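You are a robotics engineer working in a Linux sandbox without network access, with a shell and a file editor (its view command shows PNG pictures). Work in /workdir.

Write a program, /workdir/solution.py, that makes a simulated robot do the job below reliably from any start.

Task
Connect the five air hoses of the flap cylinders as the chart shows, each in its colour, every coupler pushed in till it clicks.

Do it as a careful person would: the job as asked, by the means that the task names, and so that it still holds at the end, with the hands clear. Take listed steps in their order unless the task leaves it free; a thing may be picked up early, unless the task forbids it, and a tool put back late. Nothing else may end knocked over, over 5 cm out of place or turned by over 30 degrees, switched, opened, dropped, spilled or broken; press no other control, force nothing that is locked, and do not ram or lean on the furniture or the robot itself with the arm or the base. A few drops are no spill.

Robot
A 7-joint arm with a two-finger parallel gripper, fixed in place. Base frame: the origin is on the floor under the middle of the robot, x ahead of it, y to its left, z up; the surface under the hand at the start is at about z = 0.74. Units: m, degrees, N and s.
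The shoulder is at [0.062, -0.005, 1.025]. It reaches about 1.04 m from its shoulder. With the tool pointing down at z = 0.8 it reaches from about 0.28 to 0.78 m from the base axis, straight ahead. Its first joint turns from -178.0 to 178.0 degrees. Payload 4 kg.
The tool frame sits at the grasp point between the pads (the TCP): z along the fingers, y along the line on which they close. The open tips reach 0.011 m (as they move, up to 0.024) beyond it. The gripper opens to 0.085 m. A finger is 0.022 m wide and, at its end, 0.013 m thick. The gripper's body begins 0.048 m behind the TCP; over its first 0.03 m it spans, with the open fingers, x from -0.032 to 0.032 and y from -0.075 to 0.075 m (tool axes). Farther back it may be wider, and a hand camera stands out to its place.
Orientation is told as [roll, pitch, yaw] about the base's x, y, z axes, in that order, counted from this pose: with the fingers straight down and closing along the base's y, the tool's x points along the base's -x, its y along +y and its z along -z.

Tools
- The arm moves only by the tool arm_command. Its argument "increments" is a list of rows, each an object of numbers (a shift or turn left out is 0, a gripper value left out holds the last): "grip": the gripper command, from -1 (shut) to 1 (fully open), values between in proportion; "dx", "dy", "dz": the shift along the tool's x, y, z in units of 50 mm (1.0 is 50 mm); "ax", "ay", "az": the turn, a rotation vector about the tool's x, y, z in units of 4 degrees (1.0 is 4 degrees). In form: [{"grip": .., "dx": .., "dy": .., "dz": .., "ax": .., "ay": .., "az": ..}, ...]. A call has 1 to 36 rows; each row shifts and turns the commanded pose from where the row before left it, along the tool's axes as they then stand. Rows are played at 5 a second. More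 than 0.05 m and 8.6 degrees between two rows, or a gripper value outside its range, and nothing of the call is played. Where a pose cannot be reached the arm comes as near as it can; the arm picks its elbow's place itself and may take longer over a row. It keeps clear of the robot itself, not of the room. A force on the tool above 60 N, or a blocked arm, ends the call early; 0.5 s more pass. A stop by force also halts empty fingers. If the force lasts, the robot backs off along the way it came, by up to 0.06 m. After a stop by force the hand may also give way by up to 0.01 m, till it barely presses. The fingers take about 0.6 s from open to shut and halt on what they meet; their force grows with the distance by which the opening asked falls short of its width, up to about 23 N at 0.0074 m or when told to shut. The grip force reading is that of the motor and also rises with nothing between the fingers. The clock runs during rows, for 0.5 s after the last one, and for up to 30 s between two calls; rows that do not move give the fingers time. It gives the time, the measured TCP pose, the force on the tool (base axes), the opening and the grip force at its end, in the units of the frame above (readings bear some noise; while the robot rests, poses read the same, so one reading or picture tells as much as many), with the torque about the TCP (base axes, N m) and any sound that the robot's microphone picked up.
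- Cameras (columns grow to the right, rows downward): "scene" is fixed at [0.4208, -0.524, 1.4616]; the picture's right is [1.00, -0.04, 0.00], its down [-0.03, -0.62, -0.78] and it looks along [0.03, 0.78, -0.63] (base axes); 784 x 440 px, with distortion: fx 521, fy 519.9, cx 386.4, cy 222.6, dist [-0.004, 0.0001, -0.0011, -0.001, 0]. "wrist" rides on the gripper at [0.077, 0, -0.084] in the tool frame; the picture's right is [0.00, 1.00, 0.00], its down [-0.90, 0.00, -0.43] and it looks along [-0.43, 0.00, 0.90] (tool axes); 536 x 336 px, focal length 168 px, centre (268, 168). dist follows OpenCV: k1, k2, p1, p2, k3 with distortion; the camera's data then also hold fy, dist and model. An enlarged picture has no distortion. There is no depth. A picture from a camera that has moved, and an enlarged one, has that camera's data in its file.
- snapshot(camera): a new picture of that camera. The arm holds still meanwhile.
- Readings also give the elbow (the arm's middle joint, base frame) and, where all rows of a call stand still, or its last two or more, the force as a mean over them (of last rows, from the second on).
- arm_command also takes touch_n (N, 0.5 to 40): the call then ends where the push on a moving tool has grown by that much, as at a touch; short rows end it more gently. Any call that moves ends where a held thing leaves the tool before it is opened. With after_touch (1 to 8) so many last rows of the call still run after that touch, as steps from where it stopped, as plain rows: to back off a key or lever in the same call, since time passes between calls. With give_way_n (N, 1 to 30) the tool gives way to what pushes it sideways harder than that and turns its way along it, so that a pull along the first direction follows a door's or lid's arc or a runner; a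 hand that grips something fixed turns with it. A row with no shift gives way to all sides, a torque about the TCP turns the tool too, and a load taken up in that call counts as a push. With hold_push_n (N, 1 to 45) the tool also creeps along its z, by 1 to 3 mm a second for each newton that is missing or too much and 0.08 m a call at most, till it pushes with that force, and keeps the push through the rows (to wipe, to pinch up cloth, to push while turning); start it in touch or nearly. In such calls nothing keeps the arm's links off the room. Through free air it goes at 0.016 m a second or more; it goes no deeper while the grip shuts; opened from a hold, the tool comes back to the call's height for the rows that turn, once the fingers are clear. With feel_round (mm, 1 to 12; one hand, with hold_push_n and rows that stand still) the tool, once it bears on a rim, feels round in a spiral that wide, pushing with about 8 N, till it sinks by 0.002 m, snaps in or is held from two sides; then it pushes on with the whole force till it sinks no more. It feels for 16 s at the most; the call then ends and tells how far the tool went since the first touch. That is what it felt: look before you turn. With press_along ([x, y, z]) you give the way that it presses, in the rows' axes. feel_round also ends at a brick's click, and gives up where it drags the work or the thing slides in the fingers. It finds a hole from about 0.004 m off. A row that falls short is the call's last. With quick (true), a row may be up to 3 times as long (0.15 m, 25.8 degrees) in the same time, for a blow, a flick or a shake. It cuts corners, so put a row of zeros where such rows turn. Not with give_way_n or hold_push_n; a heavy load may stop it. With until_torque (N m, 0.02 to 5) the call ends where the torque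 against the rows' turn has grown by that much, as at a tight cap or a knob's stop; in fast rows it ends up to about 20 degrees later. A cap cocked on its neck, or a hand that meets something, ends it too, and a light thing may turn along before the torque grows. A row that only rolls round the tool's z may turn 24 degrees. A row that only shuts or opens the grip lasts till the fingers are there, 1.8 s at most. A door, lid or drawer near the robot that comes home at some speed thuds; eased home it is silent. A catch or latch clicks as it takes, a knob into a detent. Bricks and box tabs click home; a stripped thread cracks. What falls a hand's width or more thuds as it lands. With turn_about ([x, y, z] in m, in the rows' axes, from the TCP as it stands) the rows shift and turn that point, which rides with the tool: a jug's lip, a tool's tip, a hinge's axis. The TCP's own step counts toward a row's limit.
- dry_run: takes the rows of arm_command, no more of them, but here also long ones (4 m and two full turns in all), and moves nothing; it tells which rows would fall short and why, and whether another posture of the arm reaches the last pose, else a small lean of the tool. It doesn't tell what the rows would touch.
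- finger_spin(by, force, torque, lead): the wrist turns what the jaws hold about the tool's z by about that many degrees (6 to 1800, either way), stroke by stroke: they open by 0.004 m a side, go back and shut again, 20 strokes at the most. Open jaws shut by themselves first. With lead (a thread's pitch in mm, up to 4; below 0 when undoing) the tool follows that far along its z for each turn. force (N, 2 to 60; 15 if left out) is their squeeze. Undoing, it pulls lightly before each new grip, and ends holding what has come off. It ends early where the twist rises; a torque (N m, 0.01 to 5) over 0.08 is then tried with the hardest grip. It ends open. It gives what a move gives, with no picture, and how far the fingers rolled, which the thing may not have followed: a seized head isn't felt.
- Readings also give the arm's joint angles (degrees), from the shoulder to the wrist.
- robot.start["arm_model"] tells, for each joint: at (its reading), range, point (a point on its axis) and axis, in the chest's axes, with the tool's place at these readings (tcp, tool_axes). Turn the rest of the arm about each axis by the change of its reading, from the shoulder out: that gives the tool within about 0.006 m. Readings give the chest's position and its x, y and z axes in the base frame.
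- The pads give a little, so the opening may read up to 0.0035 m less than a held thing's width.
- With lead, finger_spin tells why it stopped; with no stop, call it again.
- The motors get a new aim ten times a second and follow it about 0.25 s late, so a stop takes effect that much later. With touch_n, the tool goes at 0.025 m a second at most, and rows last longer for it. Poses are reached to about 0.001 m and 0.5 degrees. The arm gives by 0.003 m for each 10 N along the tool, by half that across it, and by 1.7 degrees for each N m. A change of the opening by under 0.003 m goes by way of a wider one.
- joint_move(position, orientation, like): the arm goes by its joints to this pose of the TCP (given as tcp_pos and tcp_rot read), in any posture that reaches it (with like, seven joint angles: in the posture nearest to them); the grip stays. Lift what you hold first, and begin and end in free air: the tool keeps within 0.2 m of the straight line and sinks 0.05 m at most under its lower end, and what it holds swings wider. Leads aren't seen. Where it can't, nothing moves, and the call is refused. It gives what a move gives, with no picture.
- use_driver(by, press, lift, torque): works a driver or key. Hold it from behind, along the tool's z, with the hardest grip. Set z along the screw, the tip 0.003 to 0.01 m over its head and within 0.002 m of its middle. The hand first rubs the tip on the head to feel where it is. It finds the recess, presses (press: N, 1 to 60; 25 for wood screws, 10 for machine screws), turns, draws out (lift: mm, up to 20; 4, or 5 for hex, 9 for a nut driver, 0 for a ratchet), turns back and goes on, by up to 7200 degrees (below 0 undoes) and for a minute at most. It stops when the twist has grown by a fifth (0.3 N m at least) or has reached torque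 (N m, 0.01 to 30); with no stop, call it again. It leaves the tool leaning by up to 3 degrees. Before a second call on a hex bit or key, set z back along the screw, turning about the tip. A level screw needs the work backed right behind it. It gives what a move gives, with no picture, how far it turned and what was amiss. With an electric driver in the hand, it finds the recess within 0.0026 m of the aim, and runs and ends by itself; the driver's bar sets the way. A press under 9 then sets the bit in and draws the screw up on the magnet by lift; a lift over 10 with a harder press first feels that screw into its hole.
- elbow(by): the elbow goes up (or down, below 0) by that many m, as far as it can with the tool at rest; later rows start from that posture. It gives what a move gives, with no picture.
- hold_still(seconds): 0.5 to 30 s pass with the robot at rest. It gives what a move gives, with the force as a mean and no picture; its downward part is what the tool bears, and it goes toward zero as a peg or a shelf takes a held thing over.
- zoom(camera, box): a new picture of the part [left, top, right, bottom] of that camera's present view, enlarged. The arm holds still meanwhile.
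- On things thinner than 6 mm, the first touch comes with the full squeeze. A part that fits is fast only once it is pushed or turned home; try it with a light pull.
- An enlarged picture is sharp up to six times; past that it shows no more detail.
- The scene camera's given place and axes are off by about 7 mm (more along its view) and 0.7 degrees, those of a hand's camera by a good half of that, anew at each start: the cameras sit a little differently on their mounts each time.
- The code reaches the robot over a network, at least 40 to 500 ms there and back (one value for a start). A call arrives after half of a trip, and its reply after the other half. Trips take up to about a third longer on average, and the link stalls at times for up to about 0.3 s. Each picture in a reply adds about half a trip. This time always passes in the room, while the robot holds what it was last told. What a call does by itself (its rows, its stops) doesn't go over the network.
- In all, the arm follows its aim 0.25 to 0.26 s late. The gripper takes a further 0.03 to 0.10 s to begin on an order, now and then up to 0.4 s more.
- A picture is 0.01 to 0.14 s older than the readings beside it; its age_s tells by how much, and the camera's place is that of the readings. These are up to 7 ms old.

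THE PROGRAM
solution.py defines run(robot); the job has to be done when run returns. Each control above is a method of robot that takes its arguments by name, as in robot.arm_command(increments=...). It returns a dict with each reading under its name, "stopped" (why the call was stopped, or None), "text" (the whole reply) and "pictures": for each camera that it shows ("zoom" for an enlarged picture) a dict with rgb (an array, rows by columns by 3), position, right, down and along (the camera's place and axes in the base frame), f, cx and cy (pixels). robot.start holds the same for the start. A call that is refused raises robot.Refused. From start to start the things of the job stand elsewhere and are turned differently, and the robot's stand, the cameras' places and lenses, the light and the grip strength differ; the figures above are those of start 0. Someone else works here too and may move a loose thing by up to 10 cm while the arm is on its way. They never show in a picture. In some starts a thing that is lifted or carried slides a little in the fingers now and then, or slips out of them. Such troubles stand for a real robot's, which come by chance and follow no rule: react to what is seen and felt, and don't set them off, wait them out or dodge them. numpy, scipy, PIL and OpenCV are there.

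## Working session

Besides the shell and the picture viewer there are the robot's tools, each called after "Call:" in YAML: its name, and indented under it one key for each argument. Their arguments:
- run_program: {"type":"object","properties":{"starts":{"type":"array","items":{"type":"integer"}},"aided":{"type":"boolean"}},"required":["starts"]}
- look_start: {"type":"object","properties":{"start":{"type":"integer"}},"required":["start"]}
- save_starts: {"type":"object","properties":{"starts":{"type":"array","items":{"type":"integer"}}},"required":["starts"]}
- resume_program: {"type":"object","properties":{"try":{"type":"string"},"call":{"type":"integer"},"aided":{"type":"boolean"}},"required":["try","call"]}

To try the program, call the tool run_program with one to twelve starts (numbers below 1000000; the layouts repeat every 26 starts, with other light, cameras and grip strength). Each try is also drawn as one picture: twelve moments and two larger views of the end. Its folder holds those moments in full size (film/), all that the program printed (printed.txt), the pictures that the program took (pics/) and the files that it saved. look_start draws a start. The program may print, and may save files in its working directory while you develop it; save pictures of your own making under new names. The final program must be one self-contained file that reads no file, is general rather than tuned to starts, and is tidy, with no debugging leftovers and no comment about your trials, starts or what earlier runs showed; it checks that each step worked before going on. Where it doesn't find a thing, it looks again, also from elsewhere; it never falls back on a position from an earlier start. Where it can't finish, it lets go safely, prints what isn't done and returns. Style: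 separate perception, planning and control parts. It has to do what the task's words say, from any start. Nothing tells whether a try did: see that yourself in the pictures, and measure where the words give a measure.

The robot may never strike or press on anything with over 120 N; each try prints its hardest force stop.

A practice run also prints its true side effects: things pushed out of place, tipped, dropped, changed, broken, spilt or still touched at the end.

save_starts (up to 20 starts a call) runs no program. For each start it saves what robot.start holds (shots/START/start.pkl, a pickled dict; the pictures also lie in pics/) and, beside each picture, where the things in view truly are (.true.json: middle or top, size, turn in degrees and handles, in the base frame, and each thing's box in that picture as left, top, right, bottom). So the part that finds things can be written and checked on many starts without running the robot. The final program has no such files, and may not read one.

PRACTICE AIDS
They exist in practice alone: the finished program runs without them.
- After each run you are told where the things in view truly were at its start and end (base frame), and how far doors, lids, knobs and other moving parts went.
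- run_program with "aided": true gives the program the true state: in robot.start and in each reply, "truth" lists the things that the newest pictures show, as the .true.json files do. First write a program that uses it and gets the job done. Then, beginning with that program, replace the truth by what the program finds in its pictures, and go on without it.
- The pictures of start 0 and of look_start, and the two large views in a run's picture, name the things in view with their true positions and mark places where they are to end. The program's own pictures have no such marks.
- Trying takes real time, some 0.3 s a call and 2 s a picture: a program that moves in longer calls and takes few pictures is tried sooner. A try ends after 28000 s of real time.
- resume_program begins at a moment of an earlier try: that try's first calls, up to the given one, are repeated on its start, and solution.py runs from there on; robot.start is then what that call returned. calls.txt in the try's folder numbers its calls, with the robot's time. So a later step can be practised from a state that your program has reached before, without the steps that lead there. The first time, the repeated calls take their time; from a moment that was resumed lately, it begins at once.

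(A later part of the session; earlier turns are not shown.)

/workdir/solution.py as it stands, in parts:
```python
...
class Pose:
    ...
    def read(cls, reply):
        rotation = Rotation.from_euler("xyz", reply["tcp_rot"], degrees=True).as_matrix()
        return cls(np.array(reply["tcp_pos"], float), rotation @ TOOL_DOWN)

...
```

```bash
cd /workdir && ls dev/src && rm -f dev/src/70_job.py && cat dev/build.sh && wc -l dev/src/*.py && dev/build.sh && python -c "import ast;ast.parse(open('solution.py').read());print('ok')"
```

```text
10_base.py
20_view.py
30_coupler.py
40_room.py
45_joints.py
50_path.py
55_grasp.py
60_arm.py
65_scout.py
70_hand.py
70_job.py
80_job.py
#!/bin/bash
cd /workdir
if [ "$1" = clean ]; then cat dev/src/*.py > solution.py; else cat dev/src/*.py dev/tail.py > solution.py; fi
python3 -m py_compile solution.py && wc -l solution.py
  275 dev/src/10_base.py
  298 dev/src/20_view.py
  309 dev/src/30_coupler.py
  118 dev/src/40_room.py
   73 dev/src/45_joints.py
  104 dev/src/50_path.py
  383 dev/src/55_grasp.py
  128 dev/src/60_arm.py
   80 dev/src/65_scout.py
  161 dev/src/70_hand.py
   59 dev/src/80_job.py
 1988 total
2079 solution.py
ok
```

```bash
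cd /workdir && cat dev/src/10_base.py dev/src/20_view.py
```

```text
"""Connects the five air hoses of the flap cylinders as the chart shows.

The file has four parts: the shapes of the things, perception, planning and control.
Lengths are in metres, angles in degrees and forces in newtons.
"""
from collections import Counter
from dataclasses import astuple, dataclass, field, replace
from functools import cached_property, lru_cache
from itertools import product

import cv2
import numpy as np
from scipy import ndimage
from scipy.optimize import least_squares
from scipy.spatial.transform import Rotation

# ======================================================================================
# Shapes of the things
# ======================================================================================

# The rig's own frame has its origin in the mouth of the port IN; u runs to the right along
# the row of ports, v away from the robot and z up.
PORTS = {
    "left ROD": (-0.305, 0.0), "left REAR": (-0.185, 0.0),
    "A": (-0.088, 0.0), "B": (-0.044, 0.0), "IN": (0.0, 0.0), "C": (0.044, 0.0), "D": (0.088, 0.0),
    "right REAR": (0.185, 0.0), "right ROD": (0.305, 0.0),
    "AIR": (-0.165, 0.095),
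}
RING_INNER, RING_OUTER = 0.0084, 0.012
BENCH_Z, PLATE_Z = -0.0495, -0.0435
NOMINAL_BENCH_HEIGHT = 0.74
BENCH_FRONT = -0.255     # the bench reaches at least this far toward the robot
PLATE = (-0.405, 0.405, -0.055, 0.125)
CHART_FOOT, CHART_LEAN = 0.15, 0.36

# Solid parts as (u from, u to, v from, v to, top).
RIG_PARTS = [
    (*PLATE, PLATE_Z),
    (-0.110, 0.110, -0.021, 0.021, 0.0),       # valve block
    (-0.102, 0.102, 0.021, 0.076, 0.0),        # its solenoids
    (-0.325, -0.165, -0.020, 0.020, 0.0),      # cylinders
    (0.165, 0.325, -0.020, 0.020, 0.0),
    (-0.390, -0.325, -0.013, 0.013, -0.008),   # their rods
    (0.325, 0.390, -0.013, 0.013, -0.008),
    (-0.245, -0.144, 0.072, 0.118, 0.0),       # regulator
    (-0.236, -0.198, 0.077, 0.113, 0.030),     # its knob
    (-0.234, -0.196, 0.058, 0.072, 0.008),     # its gauge
]
RIG_BOXES = np.array([[(u0, v0, -1.0), (u1, v1, top)] for u0, u1, v0, v1, top in RIG_PARTS])

# A coupler along its axis, counted from its middle toward its tip.
TIP, NUT_FACE, SLEEVE_FRONT, SLEEVE_BACK, CONE_BACK = 0.0235, 0.0105, 0.0015, -0.0175, -0.0235
SLEEVE_RADIUS, CONE_RADIUS, HOSE_RADIUS = 0.007, 0.0039, 0.003
TAPER, NIPPLE_RADIUS, TIP_RADIUS = 0.021, 0.0035, 0.0022
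SEATED_HEIGHT = 0.0118
HOSE_LENGTH = 0.338
COLOURS = ("red", "blue", "yellow")

# The hand in the tool frame.
TOOL_DOWN = np.diag([-1.0, 1.0, -1.0])
CAMERA_PLACE = np.array([0.0768, 0.0, -0.0841])
CAMERA_AXES = np.array([[0.0, 1.0, 0.0], [-0.9025, 0.0, -0.4307], [-0.4307, 0.0, 0.9025]]).T
FULL_OPENING = 0.0854
PAD_HALF_WIDTH, PAD_END = 0.011, 0.0238
WRIST_BEHIND_TCP = 0.3095

SHOULDER = np.array([0.06, 0.0, 1.025])
UPPER_ARM, FOREARM = 0.421, 0.314
ARM_STIFFNESS = 1400.0
SAFE_HEIGHT = 1.04       # at which the TCP passes over plugged hoses and the chart

UP = np.array([0.0, 0.0, 1.0])


# ======================================================================================
# Geometry
# ======================================================================================

def unit(v):
    v = np.asarray(v, float)
    return v / np.maximum(np.linalg.norm(v, axis=-1, keepdims=True), 1e-12)


def turn(rotation_vector):
    """The matrix of a rotation vector in degrees."""
    return Rotation.from_rotvec(rotation_vector, degrees=True).as_matrix()


def level(azimuth):
    return np.array([np.cos(np.radians(azimuth)), np.sin(np.radians(azimuth)), 0.0])


def azimuth_of(v):
    return float(np.degrees(np.arctan2(v[1], v[0])))


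def angle_between(a, b):
    return float(np.degrees(np.arccos(np.clip(unit(a) @ unit(b), -1.0, 1.0))))


def wrapped(angle):
    return (angle + 180.0) % 360.0 - 180.0


def ramp(x, zero, one):
    """Rises from 0 where x is at the first value to 1 where it is at the second."""
    return np.clip((x - zero) / (one - zero), 0.0, 1.0)


def dot(a, b):
    return np.sum(a * b, axis=-1)


def distance(a, b):
    return np.linalg.norm(np.subtract(a, b), axis=-1)


def box_distance(points, boxes):
    """The distance of points from the nearest of boxes (low corner, high corner); below zero inside."""
    flat, boxes = np.float32(points.reshape(-1, 3).T.copy()), np.float32(boxes)[..., None]
    x, y, z = (np.maximum(boxes[:, 0, k] - flat[k], flat[k] - boxes[:, 1, k]) for k in range(3))
    outside = np.sqrt(np.maximum(x, 0) ** 2 + np.maximum(y, 0) ** 2 + np.maximum(z, 0) ** 2)
    return (outside + np.minimum(np.maximum(np.maximum(x, y), z), 0)).min(axis=0).reshape(points.shape[:-1])


def turn_onto(a, b):
    """The least rotation that takes direction a to direction b."""
    return turn(unit(np.cross(a, b)) * angle_between(a, b))


def across(axis):
    """Two unit vectors at right angles to an axis (or to each of an array of axes)."""
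    axis = np.asarray(axis, float)
    helper = np.where(np.abs(axis[..., 2:]) < 0.9, UP, np.array([1.0, 0.0, 0.0]))
    first = unit(np.cross(axis, helper))
    return first, np.cross(axis, first)


def spread_directions(count):
    """Unit vectors spread evenly over the sphere."""
    k = np.arange(count) + 0.5
    z, phi = 1 - 2 * k / count, np.pi * (1 + 5 ** 0.5) * k
    return np.column_stack([np.sqrt(1 - z * z) * np.cos(phi), np.sqrt(1 - z * z) * np.sin(phi), z])


@dataclass
class Pose:
    """A pose of the tool: the place of the TCP and the tool's axes as columns."""
    place: np.ndarray
    axes: np.ndarray

    @classmethod
    def read(cls, reply):
        rotation = Rotation.from_euler("xyz", reply["tcp_rot"], degrees=True).as_matrix()
        return cls(np.array(reply["tcp_pos"], float), rotation @ TOOL_DOWN)

    @classmethod
    def compose(cls, place, yaw, swing):
        """The tool turned by yaw about the vertical, then swung by a level rotation vector."""
        return cls(np.asarray(place, float), turn(swing) @ turn(yaw * UP) @ TOOL_DOWN)

    def yaw_and_swing(self):
        fingers = self.axes[:, 2]
        swing = unit(np.cross(-UP, fingers)) * angle_between(-UP, fingers)
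        return azimuth_of(-(turn(-swing) @ self.axes[:, 0])), swing

    def shifted(self, shift):
        return Pose(self.place + shift, self.axes)

    def to_base(self, points):
        return self.place + np.asarray(points) @ self.axes.T

    def to_tool(self, points):
        return (np.asarray(points) - self.place) @ self.axes

    def turned(self, yaw):
        return Pose(self.place, turn(yaw * UP) @ self.axes)

    def wrist(self):
        return self.place - WRIST_BEHIND_TCP * self.axes[:, 2]


@dataclass
class Rig:
    """Where the plate with the ports stands, and each port's measured offset from the drawing."""
    origin: np.ndarray
    yaw: float
    offsets: dict = field(default_factory=dict)

    def __post_init__(self):
        self.axes = turn(self.yaw * UP)
        self.right, self.back = self.axes[:, 0], self.axes[:, 1]

    def to_base(self, points):
        return self.origin + np.asarray(points, float) @ self.axes.T

    def to_rig(self, points):
        return (np.asarray(points) - self.origin) @ self.axes

    def port(self, name):
        return self.to_base([*PORTS[name], 0.0]) + self.offsets.get(name, 0.0)

    def seated(self, name, colour):
        """A coupler as it sits in a port."""
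        return Coupler(colour, self.port(name) + SEATED_HEIGHT * UP, -UP)

    def clearance(self, points):
        """The distance of points from the bench and the rig; below zero inside them."""
        local = self.to_rig(points)
        return np.minimum(box_distance(local, RIG_BOXES), local[..., 2] - BENCH_Z)

    def chart_clearance(self, points):
        """The distance of points from the strip behind the plate in which the chart stands."""
        local = self.to_rig(points)
        height = local[..., 2] - BENCH_Z
        return np.maximum(CHART_FOOT + CHART_LEAN * height - local[..., 1], height - 0.27)


@dataclass(eq=False)
class Coupler:
    """A coupler by its middle and the direction in which its tip points."""
    colour: str
    middle: np.ndarray
    axis: np.ndarray

    def at(self, along):
        return self.middle + np.multiply.outer(along, self.axis)

    def in_base(self, pose):
        return Coupler(self.colour, pose.to_base(self.middle), pose.axes @ self.axis)

    def in_tool(self, pose):
        return Coupler(self.colour, pose.to_tool(self.middle), self.axis @ pose.axes)


@dataclass(eq=False)
class Hose:
    """What is seen of a hose: its line, its loose couplers and the ports that it is plugged into."""
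    colour: str
    line: np.ndarray
    loose: list
    ports: list

    @property
    def whole(self):
        return len(self.loose) + len(self.ports) == 2


@dataclass(frozen=True)
class Link:
    """A line of the chart."""
    colour: str
    ports: tuple

    def __str__(self):
        return f"{self.colour} hose from {self.ports[0]} to {self.ports[1]}"

    @property
    def middle(self):
        """Where it is along the row of ports."""
        return (PORTS[self.ports[0]][0] + PORTS[self.ports[1]][0]) / 2


@dataclass
class Bench:
    """What is known: the rig, the colour of the coupler in each port, the hoses, and where grasps failed."""
    rig: Rig
    plugged: dict = field(default_factory=dict)
    hoses: list = field(default_factory=list)
    mishaps: list = field(default_factory=list)

    def done_ends(self, link):
        return [port for port in link.ports if port in self.plugged]


# ======================================================================================
# Perception: pictures
# ======================================================================================

@dataclass
class Tint:
    """How a camera shows grey, and the hue in which it shows the blue plate."""
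    white: np.ndarray
    plate_hue: float = 0.14


class View:
    """A picture with its camera; mount is that camera's error (shift, then rotation vector)."""

    def __init__(self, picture, mount=None, tint=None):
        self.picture = picture
        self.rgb = np.asarray(picture["rgb"], np.float32)
        self.grey = self.rgb.mean(axis=2)
        self.height, self.width = self.grey.shape
        self.tint = tint or Tint(white_of(self.rgb))
        self.focal = np.array([picture["f"], picture.get("fy", picture["f"])], float)
        self.centre = np.array([picture["cx"], picture["cy"]], float) - 0.5
        self.distortion = picture.get("dist")
        left, _, right = np.linalg.svd(np.column_stack([picture[k] for k in ("right", "down", "along")]))
        self.given = np.array(picture["position"], float), left @ right
        self.remount(np.zeros(6) if mount is None else mount)

    def remount(self, mount):
        place, axes = self.given
        self.place, self.axes = place + axes @ mount[:3], axes @ turn(mount[3:])

    def tool(self):
        """The tool's pose when a picture of the wrist camera was taken."""
        place, axes = self.given
        tool_axes = axes @ CAMERA_AXES.T
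        return Pose(place - tool_axes @ CAMERA_PLACE, tool_axes)

    def depth(self, points):
        return (points - self.place) @ self.axes[:, 2]

    def project(self, points):
        local = (np.asarray(points) - self.place) @ self.axes
        flat = local[..., :2] / np.maximum(local[..., 2:], 1e-3)
        if self.distortion is not None:
            k1, k2, p1, p2, k3 = self.distortion
            x, y = np.clip(flat[..., 0], -1.5, 1.5), np.clip(flat[..., 1], -1.5, 1.5)
            r2 = x * x + y * y
            gain = 1 + r2 * (k1 + r2 * (k2 + r2 * k3))
            flat = np.stack([x * gain + 2 * p1 * x * y + p2 * (r2 + 2 * x * x),
                             y * gain + p1 * (r2 + 2 * y * y) + 2 * p2 * x * y], axis=-1)
        return flat * self.focal + self.centre

    def rays(self, pixels):
        flat = (np.asarray(pixels, float) - self.centre) / self.focal
        return unit(np.concatenate([flat, np.ones_like(flat[..., :1])], axis=-1) @ self.axes.T)

    def shows(self, pixels, margin=0.0):
        x, y = pixels[..., 0], pixels[..., 1]
        return (x >= margin) & (x <= self.width - 1 - margin) & (y >= margin) & (y <= self.height - 1 - margin)

    def pixel_size(self, points):
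        return self.depth(points) / self.focal[0]

    @cached_property
    def light(self):
        """The red, green and blue light, as shares of that of a grey surface."""
        return np.moveaxis(cv2.GaussianBlur((self.rgb / np.float32(self.tint.white)) ** 2.2, (0, 0), 0.6), -1, 0)

    @cached_property
    def blue_hue(self):
        red, green, blue = self.light
        return (green - red) / np.maximum(blue - red, 1e-3)

    @cached_property
    def colours(self):
        """For each colour of hose, how surely each pixel has it (0 to 1)."""
        red, green, blue = self.light
        warm_hue = (green - blue) / np.maximum(red - blue, 1e-3)
        greener = cv2.medianBlur(self.blue_hue, 3) - self.tint.plate_hue
        maps = {
            "red": ramp((red - green) / (red + 0.02), 0.3, 0.6) * ramp(np.abs(warm_hue), 0.3, 0.15),
            "yellow": ramp((red - blue) / (red + 0.03), 0.3, 0.6) * ramp(np.abs(warm_hue - 0.62), 0.35, 0.25),
            "blue": ramp((blue - red) / (blue + 0.04), 0.3, 0.6) * ramp(greener, 0.02, 0.045) * ramp(greener, 0.3, 0.2),
        }
        return {colour: values.astype(np.float32) for colour, values in maps.items()}

    @cached_property
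    def hose_maps(self):
        """For each colour, maps that peak along its hoses and along the hoses that may cover them."""
        soft = {colour: cv2.GaussianBlur(values, (0, 0), 1.6) for colour, values in self.colours.items()}
        return {colour: (soft[colour], sum(soft.values()) - soft[colour]) for colour in soft}

    @cached_property
    def smooth(self):
        return cv2.GaussianBlur(self.rgb, (0, 0), 0.8)

    def colour_at(self, colour, points):
        """How surely the points show the colour, and whether they are in the picture."""
        pixels = self.project(points)
        return sample(self.colours[colour], pixels), self.shows(pixels) & (self.depth(points) > 0.03)


def sample(image, pixels, interpolation=cv2.INTER_LINEAR):
    """The image's values at fractional pixels; outside it, those of its border."""
    shape = pixels.shape[:-1]
    flat = np.clip(pixels.reshape(-1, 2), -1e4, 1e4).astype(np.float32)
    padded = np.resize(flat, (len(flat) // 256 + 1, 256, 2))
    values = cv2.remap(image, padded, None, interpolation, borderMode=cv2.BORDER_REPLICATE)
    return values.reshape(-1, *image.shape[2:])[:len(flat)].reshape(*shape, *image.shape[2:])


def white_of(rgb):
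    """The colour of the grey surfaces in a picture."""
    pixels = rgb.reshape(-1, 3)
    bright = pixels.mean(axis=1)
    grey = (np.ptp(pixels, axis=1) < 0.35 * bright) & (bright > 0.6 * np.percentile(bright, 90)) & (bright < 240)
    return np.median(pixels[grey] if grey.sum() > 100 else pixels, axis=0).clip(1.0)


def plane_grid(origin, first, second, steps_first, steps_second):
    """Points of a plane, as rows along second by columns along first."""
    return origin + steps_first[None, :, None] * first + steps_second[:, None, None] * second


# ======================================================================================
# Perception: the rig
# ======================================================================================

def find_plate(views, bench_height):
    """The rig's rough pose from its dark blue plate, or None."""
    cell = 0.005
    steps = np.arange(-1.1, 1.1, cell)
    grid = plane_grid((bench_height + PLATE_Z - BENCH_Z) * UP, level(0), level(90), steps, steps)
    votes = np.zeros(grid.shape[:2], np.float32)
    for view in views:
        red, green, blue = np.moveaxis(view.rgb / view.tint.white, -1, 0)
        plate = ((blue > 2.2 * red + 0.04) & (blue > 1.6 * green)).astype(np.float32)
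        pixels = view.project(grid)
        votes = np.maximum(votes, sample(plate, pixels) * view.shows(pixels))
    half = np.arange(-0.46, 0.461, cell)
    x, y = np.meshgrid(half, half)
    middle = (PLATE[2] + PLATE[3]) / 2

    def match(yaw):
        u, v = x * level(yaw)[0] + y * level(yaw)[1], y * level(yaw)[0] - x * level(yaw)[1]
        beyond = np.maximum(np.abs(u) - PLATE[1], np.abs(v) - (PLATE[3] - middle))
        kernel = np.where(beyond < 0, 1.0, np.where(beyond < 0.03, -0.7, 0.0)) * (beyond > -0.03)
        score = cv2.filter2D(votes, -1, kernel.astype(np.float32)) / kernel.clip(0).sum()
        row, column = np.unravel_index(score.argmax(), score.shape)
        return score.max(), yaw, grid[row, column]

    rough = max(map(match, np.arange(0, 180, 4.0)), key=lambda m: m[0])
    score, yaw, centre = max(map(match, rough[1] + np.arange(-3, 3.1, 0.5)), key=lambda m: m[0])
    if score < 0.25:
        return None
    if level(yaw + 90) @ centre < 0:
        yaw += 180
    return Rig(centre - middle * level(yaw + 90) - PLATE_Z * UP, wrapped(yaw))


def ring_scores(view, guess, reach, cell):
    """How well a port's dark ring fits at each level shift from the guess, as rows of y by columns of x."""
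    rim = 0.015
    steps = np.arange(-int(rim / cell), int(rim / cell) + 1) * cell
    radius = np.hypot(*np.meshgrid(steps, steps))
    ring = np.clip((RING_OUTER - radius) / cell + 0.5, 0, 1) * np.clip((radius - RING_INNER) / cell + 0.5, 0, 1)
    used = (radius < rim) & (radius > 0.006)
    wide = np.arange(-int((rim + reach) / cell), int((rim + reach) / cell) + 1) * cell
    patch = sample(view.grey, view.project(plane_grid(guess, level(0), level(90), wide, wide)))
    score = cv2.matchTemplate(patch, (1 - ring).astype(np.float32), cv2.TM_CCOEFF_NORMED,
                              mask=used.astype(np.float32))
    return np.where(np.abs(score) <= 1.0, score, 0.0)


def find_ring(view, guess, reach):
    """The pixel of the port's dark ring that lies within reach of the guess, or None."""
    cell = 0.0004
    if not view.shows(view.project(guess + 0.015 * np.array([level(a) for a in range(0, 360, 45)]))).all():
        return None
    score = ring_scores(view, guess, reach, cell)
    row, column = np.unravel_index(score.argmax(), score.shape)
    if score.max() < 0.7 or not (0 < row < len(score) - 1 and 0 < column < len(score) - 1):
        return None

    def peak(before, at, after):
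        return 0.5 * (before - after) / (before - 2 * at + after)

    found = np.array([column + peak(*score[row, column - 1:column + 2]),
                      row + peak(*score[row - 1:row + 2, column])]) - (len(score) - 1) / 2
    return view.project(guess + np.append(found * cell, 0.0))


def centred_on_ports(views, rig):
    """The rig shifted and turned to where the most rings lie near its ports."""
    cell = 0.001

    def match(yaw):
        trial = Rig(rig.origin, yaw)
        votes = sum(ndimage.maximum_filter((ring_scores(view, trial.port(name), 0.07, cell) - 0.6).clip(0), 11)
                    for view in views for name in PORTS if view.shows(view.project(trial.port(name)), -60))
        votes = ndimage.gaussian_filter(votes, 3.0)
        shift = np.array(np.unravel_index(votes.argmax(), votes.shape))[::-1] - (len(votes) - 1) / 2
        return votes.max(), Rig(rig.origin + np.append(shift * cell, 0.0), yaw)

    return max(map(match, rig.yaw + np.array([-3.0, -1.5, 0.0, 1.5, 3.0])), key=lambda m: m[0])[1]


def measure_rig(views, rig):
    """Fits the ports and the wrist camera's mount to pictures of the ports from several sides.

    Gives the rig, the mount and the number of sightings that agree with the fit.
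    """
    names, mount, agreeing = list(PORTS), np.zeros(6), 0
    rig = centred_on_ports(views, rig)
    for reach, slack in ((0.016, 1e-5), (0.008, 1e-4), (0.003, 4e-4)):
        sightings = [(view, name, pixel) for view in views for name in names
                     if (pixel := find_ring(view, rig.port(name), reach)) is not None]
        if len(sightings) < 8:
            return rig, mount, 0

        def unpack(x):
            return Rig(x[6:9], x[9], dict(zip(names, slack * x[10:].reshape(-1, 3))))

        def misfit(x):
            for view in views:
                view.remount(x[:6])
            trial = unpack(x)
            errors = [(view.project(trial.port(name)) - pixel) / 0.25 for view, name, pixel in sightings]
            return np.concatenate([*errors, x[:3] / 0.006, x[3:6] / 0.6, x[10:]])

        start = np.concatenate([mount, rig.origin, [rig.yaw], np.zeros(3 * len(names))])
        scale = np.concatenate([[1e-3] * 3, [0.1] * 3, [1e-3] * 3, [0.1], np.ones(3 * len(names))])
        fit = least_squares(misfit, start, x_scale=scale, loss="soft_l1")
        errors = np.linalg.norm(misfit(fit.x)[:2 * len(sightings)].reshape(-1, 2), axis=1)
        rig, mount, agreeing = unpack(fit.x), fit.x[:6], int((errors < 3.0).sum())
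    return rig, mount, agreeing


def measure_tint(views):
    """The tint that the pictures of the plate have in common."""
    white = np.median([view.tint.white for view in views], axis=0)
    hues = []
    for view in views:
        view = View(view.picture, tint=Tint(white))
        red, _, blue = view.light
        hues.append(view.blue_hue[blue > 4 * red + 0.15])
    return Tint(white, float(np.median(np.concatenate(hues))))


# ======================================================================================
# Perception: the chart
# ======================================================================================

def farthest_along(region, start):
    """The cell of a winding region that is farthest, going within it, from a cell."""
    reached = np.zeros(region.shape, np.uint8)
    reached[tuple(start)] = 1
    front = reached.copy()
    while (grown := cv2.dilate(reached, np.ones((3, 3))) & region & (1 - reached)).any():
        front, reached = grown, reached | grown
    cells = np.argwhere(front)
    return cells[len(cells) // 2]


def chart_lines(view, rig):
    """The coloured lines on the chart: for each its colour and its two ends in the base frame."""
    face = plane_grid(rig.to_base([0.0, CHART_FOOT, BENCH_Z]), rig.right, unit(UP + CHART_LEAN * rig.back),
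                      np.arange(-0.45, 0.55, 0.001), np.arange(0.03, 0.36, 0.001))
    pixels = view.project(face)
    red, _, blue = view.light
    inks = {**view.colours, "blue": ramp((blue - red) / (blue + 0.04), 0.35, 0.65)}
    lines = []
    for colour, ink in inks.items():
        mask = (sample(ink, pixels) > 0.4) & view.shows(pixels)
        regions, count = ndimage.label(ndimage.distance_transform_edt(~mask) < 9)
        for region in (np.uint8(regions == k) for k in range(1, count + 1)):
            if (mask & region).sum() > 200:
                first = farthest_along(region, np.argwhere(region)[0])
                lines.append((colour, np.array([face[tuple(first)], face[tuple(farthest_along(region, first))]])))
    return lines


def links_of(lines, rig):
    """The five links that the chart's lines stand for, or None.

    Nine of their ends lie in a row, in the order of the ports, and the regulator's lies above them.
    """
    if 2 * len(lines) != len(PORTS):
        return None
    u, _, z = rig.to_rig(np.vstack([ends for _, ends in lines])).T
    *row, top = np.argsort(z)
    above_row = z - np.polyval(np.polyfit(u[row], z[row], 1), u)
    if np.abs(above_row[row]).max() > 0.012 or above_row[top] < 0.05:
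        return None
    names = dict(zip([*sorted(row, key=lambda end: u[end]), top], PORTS))
    return [Link(colour, tuple(sorted((names[2 * k], names[2 * k + 1]), key=list(PORTS).index)))
            for k, (colour, _) in enumerate(lines)]
```

```bash
cd /workdir && cat dev/src/30_coupler.py dev/src/40_room.py
```

```text
# ======================================================================================
# Perception: couplers
# ======================================================================================

# Places on a coupler (along its axis, across it) that have its colour, and ones that have not.
COLOURED_SPOTS = np.array([*product((-0.001, -0.008, -0.015), (-0.004, 0.0, 0.004)),
                           (-0.021, 0.0), (-0.027, 0.0), (-0.033, 0.0)])
PLAIN_SPOTS = np.array([*product((-0.001, -0.008, -0.015), (-0.0095, 0.0095)),
                        *product((0.008, 0.014), (-0.003, 0.0, 0.003)), (-0.031, -0.0075), (-0.031, 0.0075)])


def coupler_likeness(views, colour, middles, axes):
    """For each view and each pose of a coupler, how well the colours agree (1 at best); NaN out of view."""
    spots = np.vstack([COLOURED_SPOTS, PLAIN_SPOTS])
    weights = np.concatenate([np.full(len(COLOURED_SPOTS), 1 / len(COLOURED_SPOTS)),
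                              np.full(len(PLAIN_SPOTS), -1.5 / len(PLAIN_SPOTS))])
    scores = []
    for view in views:
        side = unit(np.cross(axes, middles - view.place))
        points = middles[:, None] + spots[:, :1] * axes[:, None] + spots[:, 1:] * side[:, None]
        values, shown = view.colour_at(colour, points)
        scores.append(np.where(shown.mean(axis=1) > 0.85, values @ weights, np.nan))
    return np.array(scores)


def agreed(scores):
    """One score from those of the views: two must see the thing, and the worst of more counts little."""
    ranked = -np.sort(-np.nan_to_num(scores, nan=-9.0), axis=0)
    others = ranked[2:]
    weights = 0.4 * (others > -9.0)
    return (ranked[:2].clip(-1).sum(axis=0) + (weights * others.clip(0)).sum(axis=0)) / (2 + weights.sum(axis=0))


def thick_spots(views, colour, rig):
    """Places at which the colour is as thick as a sleeve in two views or more, the likeliest first."""
    thickness = [cv2.distanceTransform((view.colours[colour] > 0.5).astype(np.uint8), cv2.DIST_L2, 5)
                 for view in views]
    found = []
    for view, thick in zip(views, thickness):
        smooth = cv2.GaussianBlur(thick, (0, 0), 1.5)
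        rows, columns = np.nonzero((smooth == ndimage.maximum_filter(smooth, 9)) & (thick >= 2.0))
        depths = SLEEVE_RADIUS * view.focal[0] / thick[rows, columns, None] * np.linspace(0.6, 1.35, 120)
        rays = view.rays(np.column_stack([columns, rows]))
        points = view.place + depths[..., None] * (rays / (rays @ view.axes[:, 2])[:, None])[:, None]
        fits = []
        for other, other_thick in zip(views, thickness):
            pixels = other.project(points)
            share = sample(other_thick, pixels) * other.pixel_size(points) / SLEEVE_RADIUS
            fits.append(np.where(other.shows(pixels), 1 - np.abs(share - 1), np.nan))
        free = (rig.clearance(points) > -0.002) | (rig.to_rig(points)[..., 1] < BENCH_FRONT)
        fit = np.where(free & (rig.chart_clearance(points) > 0.01), agreed(np.array(fits)), 0.0)
        found += [(row.max(), line[row.argmax()]) for row, line in zip(fit, points) if row.max() > 0.62]
    spots = []
    for _, point in sorted(found, key=lambda f: -f[0]):
        if all(np.linalg.norm(point - other) > 0.006 for other in spots):
            spots.append(point)
    return spots[:30]


def find_couplers(views, colour, rig):
    """The couplers of one colour that the views show, plugged or loose."""
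    directions, shifts = spread_directions(400), np.array([0.003, 0.0075, 0.012])
    axes = np.repeat(directions, len(shifts), axis=0)
    found = []
    for spot in thick_spots(views, colour, rig):
        middles = spot + axes * np.tile(shifts, len(directions))[:, None]
        scores = agreed(coupler_likeness(views, colour, middles, axes))
        if scores.max() > 0.5:
            coupler = fit_coupler(views, Coupler(colour, middles[scores.argmax()], axes[scores.argmax()]))
            found.append((likeness_of(views, coupler), coupler))
    couplers = []
    for score, coupler in sorted(found, key=lambda f: -f[0]):
        apart = all(np.linalg.norm(coupler.at(-0.008) - other.at(-0.008)) > 0.011 for other in couplers)
        sunk = rig.clearance(coupler.middle) < 0.0 and rig.to_rig(coupler.middle)[1] > BENCH_FRONT
        if score > 0.66 and apart and not sunk:
            couplers.append(coupler)
    return couplers


def settled(coupler, rig, slack):
    """The coupler laid flat on the bench, where it is seen to lie nearly so."""
    rest = rig.origin[2] + BENCH_Z + SLEEVE_RADIUS
    heights = coupler.at(np.array([SLEEVE_BACK, NUT_FACE]))[:, 2] - rest
    if heights.max() > slack or heights.min() < -0.006:
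        return coupler
    return Coupler(coupler.colour, np.append(coupler.middle[:2], rest), unit(coupler.axis * [1, 1, 0]))


def unseated(views, bench, suspect):
    """The ports in view whose coupler is missing or, where that is suspected, stands proud."""
    ports = []
    for port, colour in bench.plugged.items():
        seat = bench.rig.seated(port, colour)
        showing = [view for view in views if view.shows(view.project(seat.middle), 25)]
        if len(showing) >= 2:
            sleeve = seat.at(np.linspace(SLEEVE_BACK, -0.006, 7))
            there = np.median([view.colour_at(colour, sleeve)[0].mean() for view in showing]) > 0.3
            if not there or suspect and fit_coupler(showing, seat).middle[2] - seat.middle[2] > 0.003:
                ports.append(port)
    return ports


def likeness_of(views, coupler):
    return float(agreed(coupler_likeness(views, coupler.colour, coupler.middle[None], coupler.axis[None]))[0])


def flank(view, coupler, ends, radii, count):
    """Points of the outline of a cylinder or cone on the coupler's axis, with their outward directions."""
    to_camera = view.place - coupler.middle
    height = to_camera @ coupler.axis
    level_part = to_camera - height * coupler.axis
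    near, slope = unit(level_part), (radii[1] - radii[0]) / (ends[1] - ends[0])
    cosine = (radii[0] + slope * (height - ends[0])) / max(np.linalg.norm(level_part), 1e-6)
    if abs(cosine) > 0.85:
        return np.zeros((0, 3)), np.zeros((0, 3))
    shares = np.tile(np.linspace(0.0, 1.0, count + 2)[1:-1], 2)
    radial = cosine * near + np.outer(np.repeat([-1, 1], count) * np.sqrt(1 - cosine ** 2), np.cross(coupler.axis, near))
    points = coupler.at(ends[0] + shares * (ends[1] - ends[0])) + (radii[0] + shares * (radii[1] - radii[0]))[:, None] * radial
    return points, unit(radial - slope * coupler.axis)


def rim(view, coupler, along, radius, count):
    """Points of the near half of a circle on the coupler, with the directions across it toward the tip."""
    to_camera = view.place - coupler.middle
    near = unit(to_camera - (to_camera @ coupler.axis) * coupler.axis)
    angles = np.arcsin(np.linspace(-0.9, 0.9, count))
    radial = np.outer(np.cos(angles), near) + np.outer(np.sin(angles), np.cross(coupler.axis, near))
    points = coupler.at(along) + radius * radial
    outward = unit(np.cross(np.cross(coupler.axis, radial), points - view.place))
    return points, outward * np.sign(outward @ coupler.axis)[:, None]


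def coloured_outline(view, coupler):
    parts = [flank(view, coupler, (SLEEVE_BACK, SLEEVE_FRONT), (SLEEVE_RADIUS, SLEEVE_RADIUS), 8),
             flank(view, coupler, (CONE_BACK, SLEEVE_BACK), (CONE_RADIUS, SLEEVE_RADIUS), 3),
             rim(view, coupler, SLEEVE_FRONT, SLEEVE_RADIUS, 9)]
    return np.vstack([points for points, _ in parts]), np.vstack([outward for _, outward in parts])


def colour_edges(view, colour, points, outward, reach):
    """How far out from each point the colour ends, and how clearly it does (0 to 1)."""
    steps = np.linspace(-reach, reach, 25)
    values, shown = view.colour_at(colour, points[:, None] + steps[:, None] * outward[:, None])
    drop = np.clip(values[:, :-1] - values[:, 1:], 0.0, None)
    middles = (steps[:-1] + steps[1:]) / 2
    width = 1.5 * view.pixel_size(points)[:, None] + reach / 12
    nearby = np.exp(-0.5 * ((middles[:, None] - middles) / width[..., None]) ** 2)
    best = middles[(np.einsum("nij,nj->ni", nearby, drop) * (1 - 0.4 * np.abs(middles) / reach)).argmax(axis=1)]
    drop *= np.abs(middles - best[:, None]) < 2 * width
    total = drop.sum(axis=1)
    return drop @ middles / np.maximum(total, 1e-6), ramp(total, 0.3, 0.7) * shown.all(axis=1)


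def nudged(coupler, points, outward, offsets, weights, shifts, spins):
    """The coupler moved, by the given kinds of shift and spin, so that its outline goes out by the offsets."""
    lever = 0.02
    effect = np.hstack([outward @ shifts.T, np.cross(points - coupler.middle, outward) @ spins.T / lever])
    motion, trust = np.zeros(effect.shape[1]), np.ones(len(offsets))
    for _ in range(6):
        weighted = effect * (weights ** 2 * trust)[:, None]
        motion = np.linalg.solve(weighted.T @ effect + np.eye(len(motion)) / 0.003 ** 2, weighted.T @ offsets)
        errors = np.abs(effect @ motion - offsets) * weights
        trust = 1 / (1 + (errors / max(1.0, 2 * np.median(errors))) ** 2)
    spin = np.degrees(motion[len(shifts):] @ spins / lever)
    return Coupler(coupler.colour, coupler.middle + motion[:len(shifts)] @ shifts, turn(spin) @ coupler.axis)


def fit_coupler(views, coupler, reaches=(0.004, 0.003, 0.002, 0.002, 0.0015)):
    """The coupler moved till its coloured outline lies on the edges in the views."""
    for reach in reaches:
        parts = []
        for view in views:
            points, outward = coloured_outline(view, coupler)
            offsets, clear = colour_edges(view, coupler.colour, points, outward, reach)
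            parts.append((points, outward, offsets, clear / (0.5 * np.abs(view.pixel_size(points)) + 0.0002)))
        coupler = nudged(coupler, *map(np.concatenate, zip(*parts)), np.eye(3), np.array(across(coupler.axis)))
    return coupler


def sharp_edges(view, coupler):
    """The edges of a held coupler that the pads leave in clear view, in short pieces; the sleeve's front first."""
    parts = [rim(view, coupler, SLEEVE_FRONT, SLEEVE_RADIUS, 45),
             rim(view, coupler, SLEEVE_BACK, SLEEVE_RADIUS, 27),
             rim(view, coupler, CONE_BACK, CONE_RADIUS, 9),
             rim(view, coupler, TIP, TIP_RADIUS, 9),
             flank(view, coupler, (0.012, 0.015), (NIPPLE_RADIUS, NIPPLE_RADIUS), 9),
             flank(view, coupler, (0.0178, TAPER), (NIPPLE_RADIUS, NIPPLE_RADIUS), 9),
             flank(view, coupler, (TAPER, TIP), (NIPPLE_RADIUS, TIP_RADIUS), 9),
             flank(view, coupler, (CONE_BACK, SLEEVE_BACK), (CONE_RADIUS, SLEEVE_RADIUS), 9)]
    return [np.vstack(column).reshape(-1, 9, 3) for column in zip(*parts)]


def edge_offsets(view, coupler, reach):
    """For each piece of edge: its middle, its outward direction, how far out the picture has it and how clearly."""
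    points, outward = sharp_edges(view, coupler)
    steps = np.arange(-reach, reach + 0.01, 0.25)
    size = view.pixel_size(coupler.middle)
    values = sample(view.smooth, view.project(points[:, :, None] + size * steps[:, None] * outward[:, :, None]),
                    cv2.INTER_CUBIC)
    values[:5] -= values[:5].mean(axis=-1, keepdims=True)
    contrast, steps = np.sqrt(distance(values[:, :, 4:], values[:, :, :-4])).mean(axis=1), steps[2:-2]
    best = (contrast * np.exp(-0.5 * (steps / reach) ** 2)).argmax(axis=1)
    peaks = contrast[np.arange(len(best)), best]
    weights = (contrast - 0.7 * peaks[:, None]).clip(1e-9) * (np.abs(steps - steps[best, None]) < 1.6)
    clear = ramp(peaks ** 2, 1.5, 10.0) * view.shows(view.project(points), 2).all(axis=1)
    return points.mean(axis=1), unit(outward.mean(axis=1)), size * (weights @ steps) / weights.sum(axis=1), clear


def fit_edges(view, coupler, reaches, floor):
    """The held coupler moved onto the picture's edges, and the share of its edges above a floor that agree."""
    size = view.pixel_size(coupler.middle)
    spins = np.array([view.tool().axes[:, 1], 0.1 * unit(view.place - coupler.middle)])
    for reach in reaches:
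        points, outward, offsets, clear = edge_offsets(view, coupler, reach)
        weights = clear * (points[:, 2] > floor) / (0.3 * size)
        coupler = nudged(coupler, points, outward, offsets, weights, np.eye(3), spins)
    points, _, offsets, clear = edge_offsets(view, coupler, 4)
    agreeing = ramp(clear, 0.0, 0.4) * ramp(np.abs(offsets) / size, 1.6, 0.6)
    return agreeing[points[:, 2] > floor].mean() if (points[:, 2] > floor).any() else 0.0, coupler


def fit_held(view, guess, floor=0.0):
    """The coupler between the pads, fitted to one close picture; None where it doesn't fit."""
    along = np.arange(-0.02, 0.02, 0.0003)
    bulge, closing = unit(view.place - guess.middle), view.tool().axes[:, 1]
    coloured = view.colour_at(guess.colour, guess.at(along) + SLEEVE_RADIUS * bulge)[0] - 0.5
    middle = guess.at(along[np.cumsum(coloured).argmax()] - SLEEVE_FRONT)
    axis = unit(guess.axis - (guess.axis @ closing) * closing)
    fits = [fit_edges(view, guess, (6, 4, 4), floor)]
    for deeper, pivot in product((0.0, -0.004, 0.004), (0, -8, 8, -18, 18, -30, 30)):
        if fits[-1][0] > 0.9:
            break
        slid = Coupler(guess.colour, middle - deeper * bulge, turn(pivot * closing) @ axis)
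        fits.append(fit_edges(view, slid, (12, 8, 5, 4, 4), floor))
    support, coupler = max(fits, key=lambda fit: fit[0])
    return coupler if support > 0.65 else None


# ======================================================================================
# Perception: hoses
# ======================================================================================

def hose_evidence(views, colour, points):
    """For each view, how much the points look like the middle of a hose of the colour; NaN out of view."""
    scores = []
    for view in views:
        pixels = view.project(points)
        own, covered = (sample(image, pixels) for image in view.hose_maps[colour])
        scores.append(np.where(view.shows(pixels) & (view.depth(points) > 0.03), np.maximum(own, 0.5 * covered), np.nan))
    return np.array(scores)


def trace_hose(views, coupler, rig):
    """The line of the hose from a coupler on, a hose's length long, and how clearly each point is seen."""
    step, beam = 0.008, 250
    bends = np.array([(0.0, 0.0)] + [(np.tan(np.radians(bend)) * np.cos(side), np.tan(np.radians(bend)) * np.sin(side))
                                     for bend, count in ((6, 6), (13, 10), (22, 12))
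                                     for side in np.arange(count) * 2 * np.pi / count])
    bend_cost = 3.0 * dot(bends, bends)
    lines, headings, totals = coupler.at(CONE_BACK)[None, None], -coupler.axis[None], np.zeros(1)
    for _ in range(round(HOSE_LENGTH / step)):
        first, second = across(headings)
        onward = unit(headings[:, None] + bends[:, :1] * first[:, None] + bends[:, 1:] * second[:, None])
        points = lines[:, -1, None] + step * onward
        gain = np.nan_to_num(hose_evidence(views, coupler.colour, points), nan=0.45).mean(axis=0)
        sunk = ramp(rig.clearance(points), 0.002, -0.004) * (rig.to_rig(points)[..., 1] > BENCH_FRONT)
        scores = (totals[:, None] + gain - sunk - bend_cost).ravel()
        points, onward = points.reshape(-1, 3), onward.reshape(-1, 3)
        order = np.argsort(-scores)[:8 * beam]
        cells = np.hstack([points[order] / 0.002, onward[order] / 0.25]).round().astype(int) @ 1009 ** np.arange(6)
        kept = order[np.sort(np.unique(cells, return_index=True)[1])[:beam]]
        lines = np.concatenate([lines[kept // len(bends)], points[kept, None]], axis=1)
        headings, totals = onward[kept], scores[kept]
    return lines[0], agreed(hose_evidence(views, coupler.colour, lines[0]))


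def seen_part(line, evidence):
    """The line up to where it is lost from sight for long."""
    lost = np.flatnonzero(ndimage.uniform_filter1d(evidence.clip(0), 7, mode="nearest") < 0.4)
    return line[:max(lost[0] - 1, 2)] if len(lost) else line


def find_hoses(views, bench):
    """The hoses that the views show."""
    rig, plugged, hoses = bench.rig, bench.plugged, []
    for colour in COLOURS:
        seats = {rig.seated(port, colour): port for port in plugged if plugged[port] == colour}
        loose = [settled(coupler, rig, 0.004) for coupler in find_couplers(views, colour, rig)
                 if all(distance(coupler.middle, seat.middle) > 0.012 for seat in seats)]
        ends = [seat for seat in seats if sum(view.shows(view.project(seat.middle)) for view in views) >= 2] + loose
        lines, partners = {}, {}
        for end in ends:
            if end in partners:
                continue
            line, evidence = trace_hose(views, end, rig)
            lines[end] = seen_part(line, evidence)
            gaps = {other: distance(line[-6:], other.at(CONE_BACK)).min() for other in [*seats, *loose]
                    if other is not end and other not in partners and (line[-4] - line[-7]) @ other.axis > 0}
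            partner = min(gaps, key=gaps.get, default=None)
            if partner and gaps[partner] < 0.018 and evidence.clip(0).mean() > 0.55:
                partners[end], partners[partner] = partner, end
                lines[end] = line[:len(line) - 5 + distance(line[-6:], partner.at(CONE_BACK)).argmin()]
                lines.pop(partner, None)
        for end, line in lines.items():
            both = [end] + ([partners[end]] if end in partners else [])
            hoses.append(Hose(colour, line, [c for c in both if c not in seats], [seats[c] for c in both if c in seats]))
    return hoses


# ======================================================================================
# Planning: room and reach
# ======================================================================================

@lru_cache
def hand_boxes(opening):
    """The hand as boxes in the tool frame; the first two are the fingers."""
    half = opening / 2
    pairs = [((-0.011, half, -0.013), (0.011, half + 0.013, PAD_END - 0.013 * (opening / FULL_OPENING) ** 4)),
             ((-0.0135, half, -0.036), (0.0135, half + 0.034, -0.018)),
             ((-0.0195, 0.004, -0.08), (0.0195, half + 0.012, -0.022)),
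             ((-0.0135, 0.03, -0.051), (0.0135, 0.048 + 0.65 * half, -0.034)),
             ((-0.0135, 0.03, -0.088), (0.0135, 0.066 + 0.2 * half, -0.051))]
    mirrored = [box for low, high in pairs
                for box in ((low, high), ((low[0], -high[1], low[2]), (high[0], -low[1], high[2])))]
    return np.array([*mirrored,
                     ((-0.032, -0.04, -0.075), (0.032, 0.04, -0.048)),      # palm
                     ((-0.0375, -0.0375, -0.14), (0.0375, 0.0375, -0.07)),  # body
                     ((-0.045, -0.045, -0.33), (0.045, 0.045, -0.14)),      # wrist
                     ((-0.06, -0.02, -0.125), (-0.036, 0.02, -0.085)),      # plug box
                     ((0.036, -0.014, -0.12), (0.095, 0.014, -0.083)),      # camera
                     ((0.035, -0.045, -0.17), (0.075, 0.045, -0.135))])     # vision module


@lru_cache
def hand_points(opening):
    """Points on the fingers, and points on the rest of the hand."""
    def surface(low, high):
        spacing = 0.012 if high[2] > -0.04 else 0.02 if high[2] > -0.14 else 0.045
        grid = np.array(list(product(*(np.linspace(a, b, int((b - a) / spacing) + 2) for a, b in zip(low, high)))))
        return grid[np.any((grid == low) | (grid == high), axis=1)]

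    parts = [surface(*box) for box in hand_boxes(opening)]
    return np.vstack(parts[:2]), np.vstack(parts[2:])


@dataclass
class Room:
    """The gaps that a pose leaves: fingers and the rest of the hand, to fixed and to loose things."""
    fingers_fixed: float
    hand_fixed: float
    fingers_loose: float
    hand_loose: float

    @property
    def fixed(self):
        return min(self.fingers_fixed, self.hand_fixed)

    @property
    def loose(self):
        return min(self.fingers_loose, self.hand_loose)


class Obstacles:
    """The rig with its plugged couplers, which the hand must miss, and the hoses, which it should."""

    def __init__(self, bench, without=None):
        along = np.linspace(CONE_BACK + 0.005, TIP - 0.005, 8)
        hoses = [hose for hose in bench.hoses if hose is not without]
        self.rig = bench.rig
        self.seats = np.array([self.rig.seated(port, None).at(along) for port in bench.plugged]).reshape(-1, 3)
        lines = [np.vstack([hose.line, (hose.line[1:] + hose.line[:-1]) / 2]) for hose in hoses]
        couplers = [coupler.at(along) for hose in hoses for coupler in hose.loose if coupler is not without]
        self.loose = np.vstack([np.zeros((0, 3)), *lines, *couplers])
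        self.radii = np.repeat([HOSE_RADIUS, SLEEVE_RADIUS], [sum(map(len, lines)), sum(map(len, couplers))])

    def room(self, pose, opening, held=None):
        opening = round(opening, 3)
        fingers, hand = hand_points(opening)
        if held is not None:
            fingers = np.vstack([fingers, held.at(np.array([0.0, NUT_FACE, TIP + NIPPLE_RADIUS]))])
        near = distance(self.loose, pose.to_base([0.0, 0.0, -0.1])) < 0.2
        fixed, loose = [], []
        for points, boxes in ((fingers, hand_boxes(opening)[:2]), (hand, hand_boxes(opening)[2:])):
            points = pose.to_base(points)
            low = points[points[:, 2] < points[:, 2].min() + 0.09]
            fixed.append(min(self.rig.clearance(low).min(), self.rig.chart_clearance(points).min(),
                             box_distance(pose.to_tool(self.seats), boxes).min(initial=1.0) - SLEEVE_RADIUS))
            loose.append((box_distance(pose.to_tool(self.loose[near]), boxes) - self.radii[near]).min(initial=1.0))
        return Room(*fixed, *loose)


def crowding(gap, wanted):
    """Nothing where a gap is as wide as wanted, 1 where it is closed."""
    return np.maximum(1.0 - gap / wanted, 0.0) ** 2


def bearing_of(pose):
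    return azimuth_of(pose.wrist() - SHOULDER)


def winding_of(pose, near=180.0):
    """The tool's yaw against the arm's plane; the last joint's range ends at about 0 and 360."""
    return near + wrapped(pose.yaw_and_swing()[0] - bearing_of(pose) - near)


def overwound(winding):
    return max(abs(winding - 180.0) - 160.0, 0.0) / 40.0


def strain(pose):
    """How near the arm is to its limits at a pose: 0 with room to spare, 1 or more out of reach."""
    to_wrist = pose.wrist() - SHOULDER
    span, way = np.linalg.norm(to_wrist), unit(to_wrist)
    along = (UPPER_ARM ** 2 - FOREARM ** 2 + span ** 2) / (2 * span)
    elbow = along * way + np.sqrt(max(UPPER_ARM ** 2 - along ** 2, 0.0)) * unit(UP - way * way[2])
    bend = angle_between(to_wrist - elbow, pose.axes[:, 2])
    return max((0.34 - span) / 0.045, (span - 0.67) / 0.055, (bend - 100.0) / 17.0, 0.0)


def clear_of_shoulder(pose):
    """The pose, raised and moved outward where the wrist would come too near the shoulder."""
    to_wrist = pose.wrist() - SHOULDER
    way = unit(unit(to_wrist) * [1, 1, 0] + UP)
    lacking = 0.315 ** 2 - to_wrist @ to_wrist
    return pose if lacking <= 0 else pose.shifted(way * (np.sqrt((to_wrist @ way) ** 2 + lacking) - to_wrist @ way))
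```

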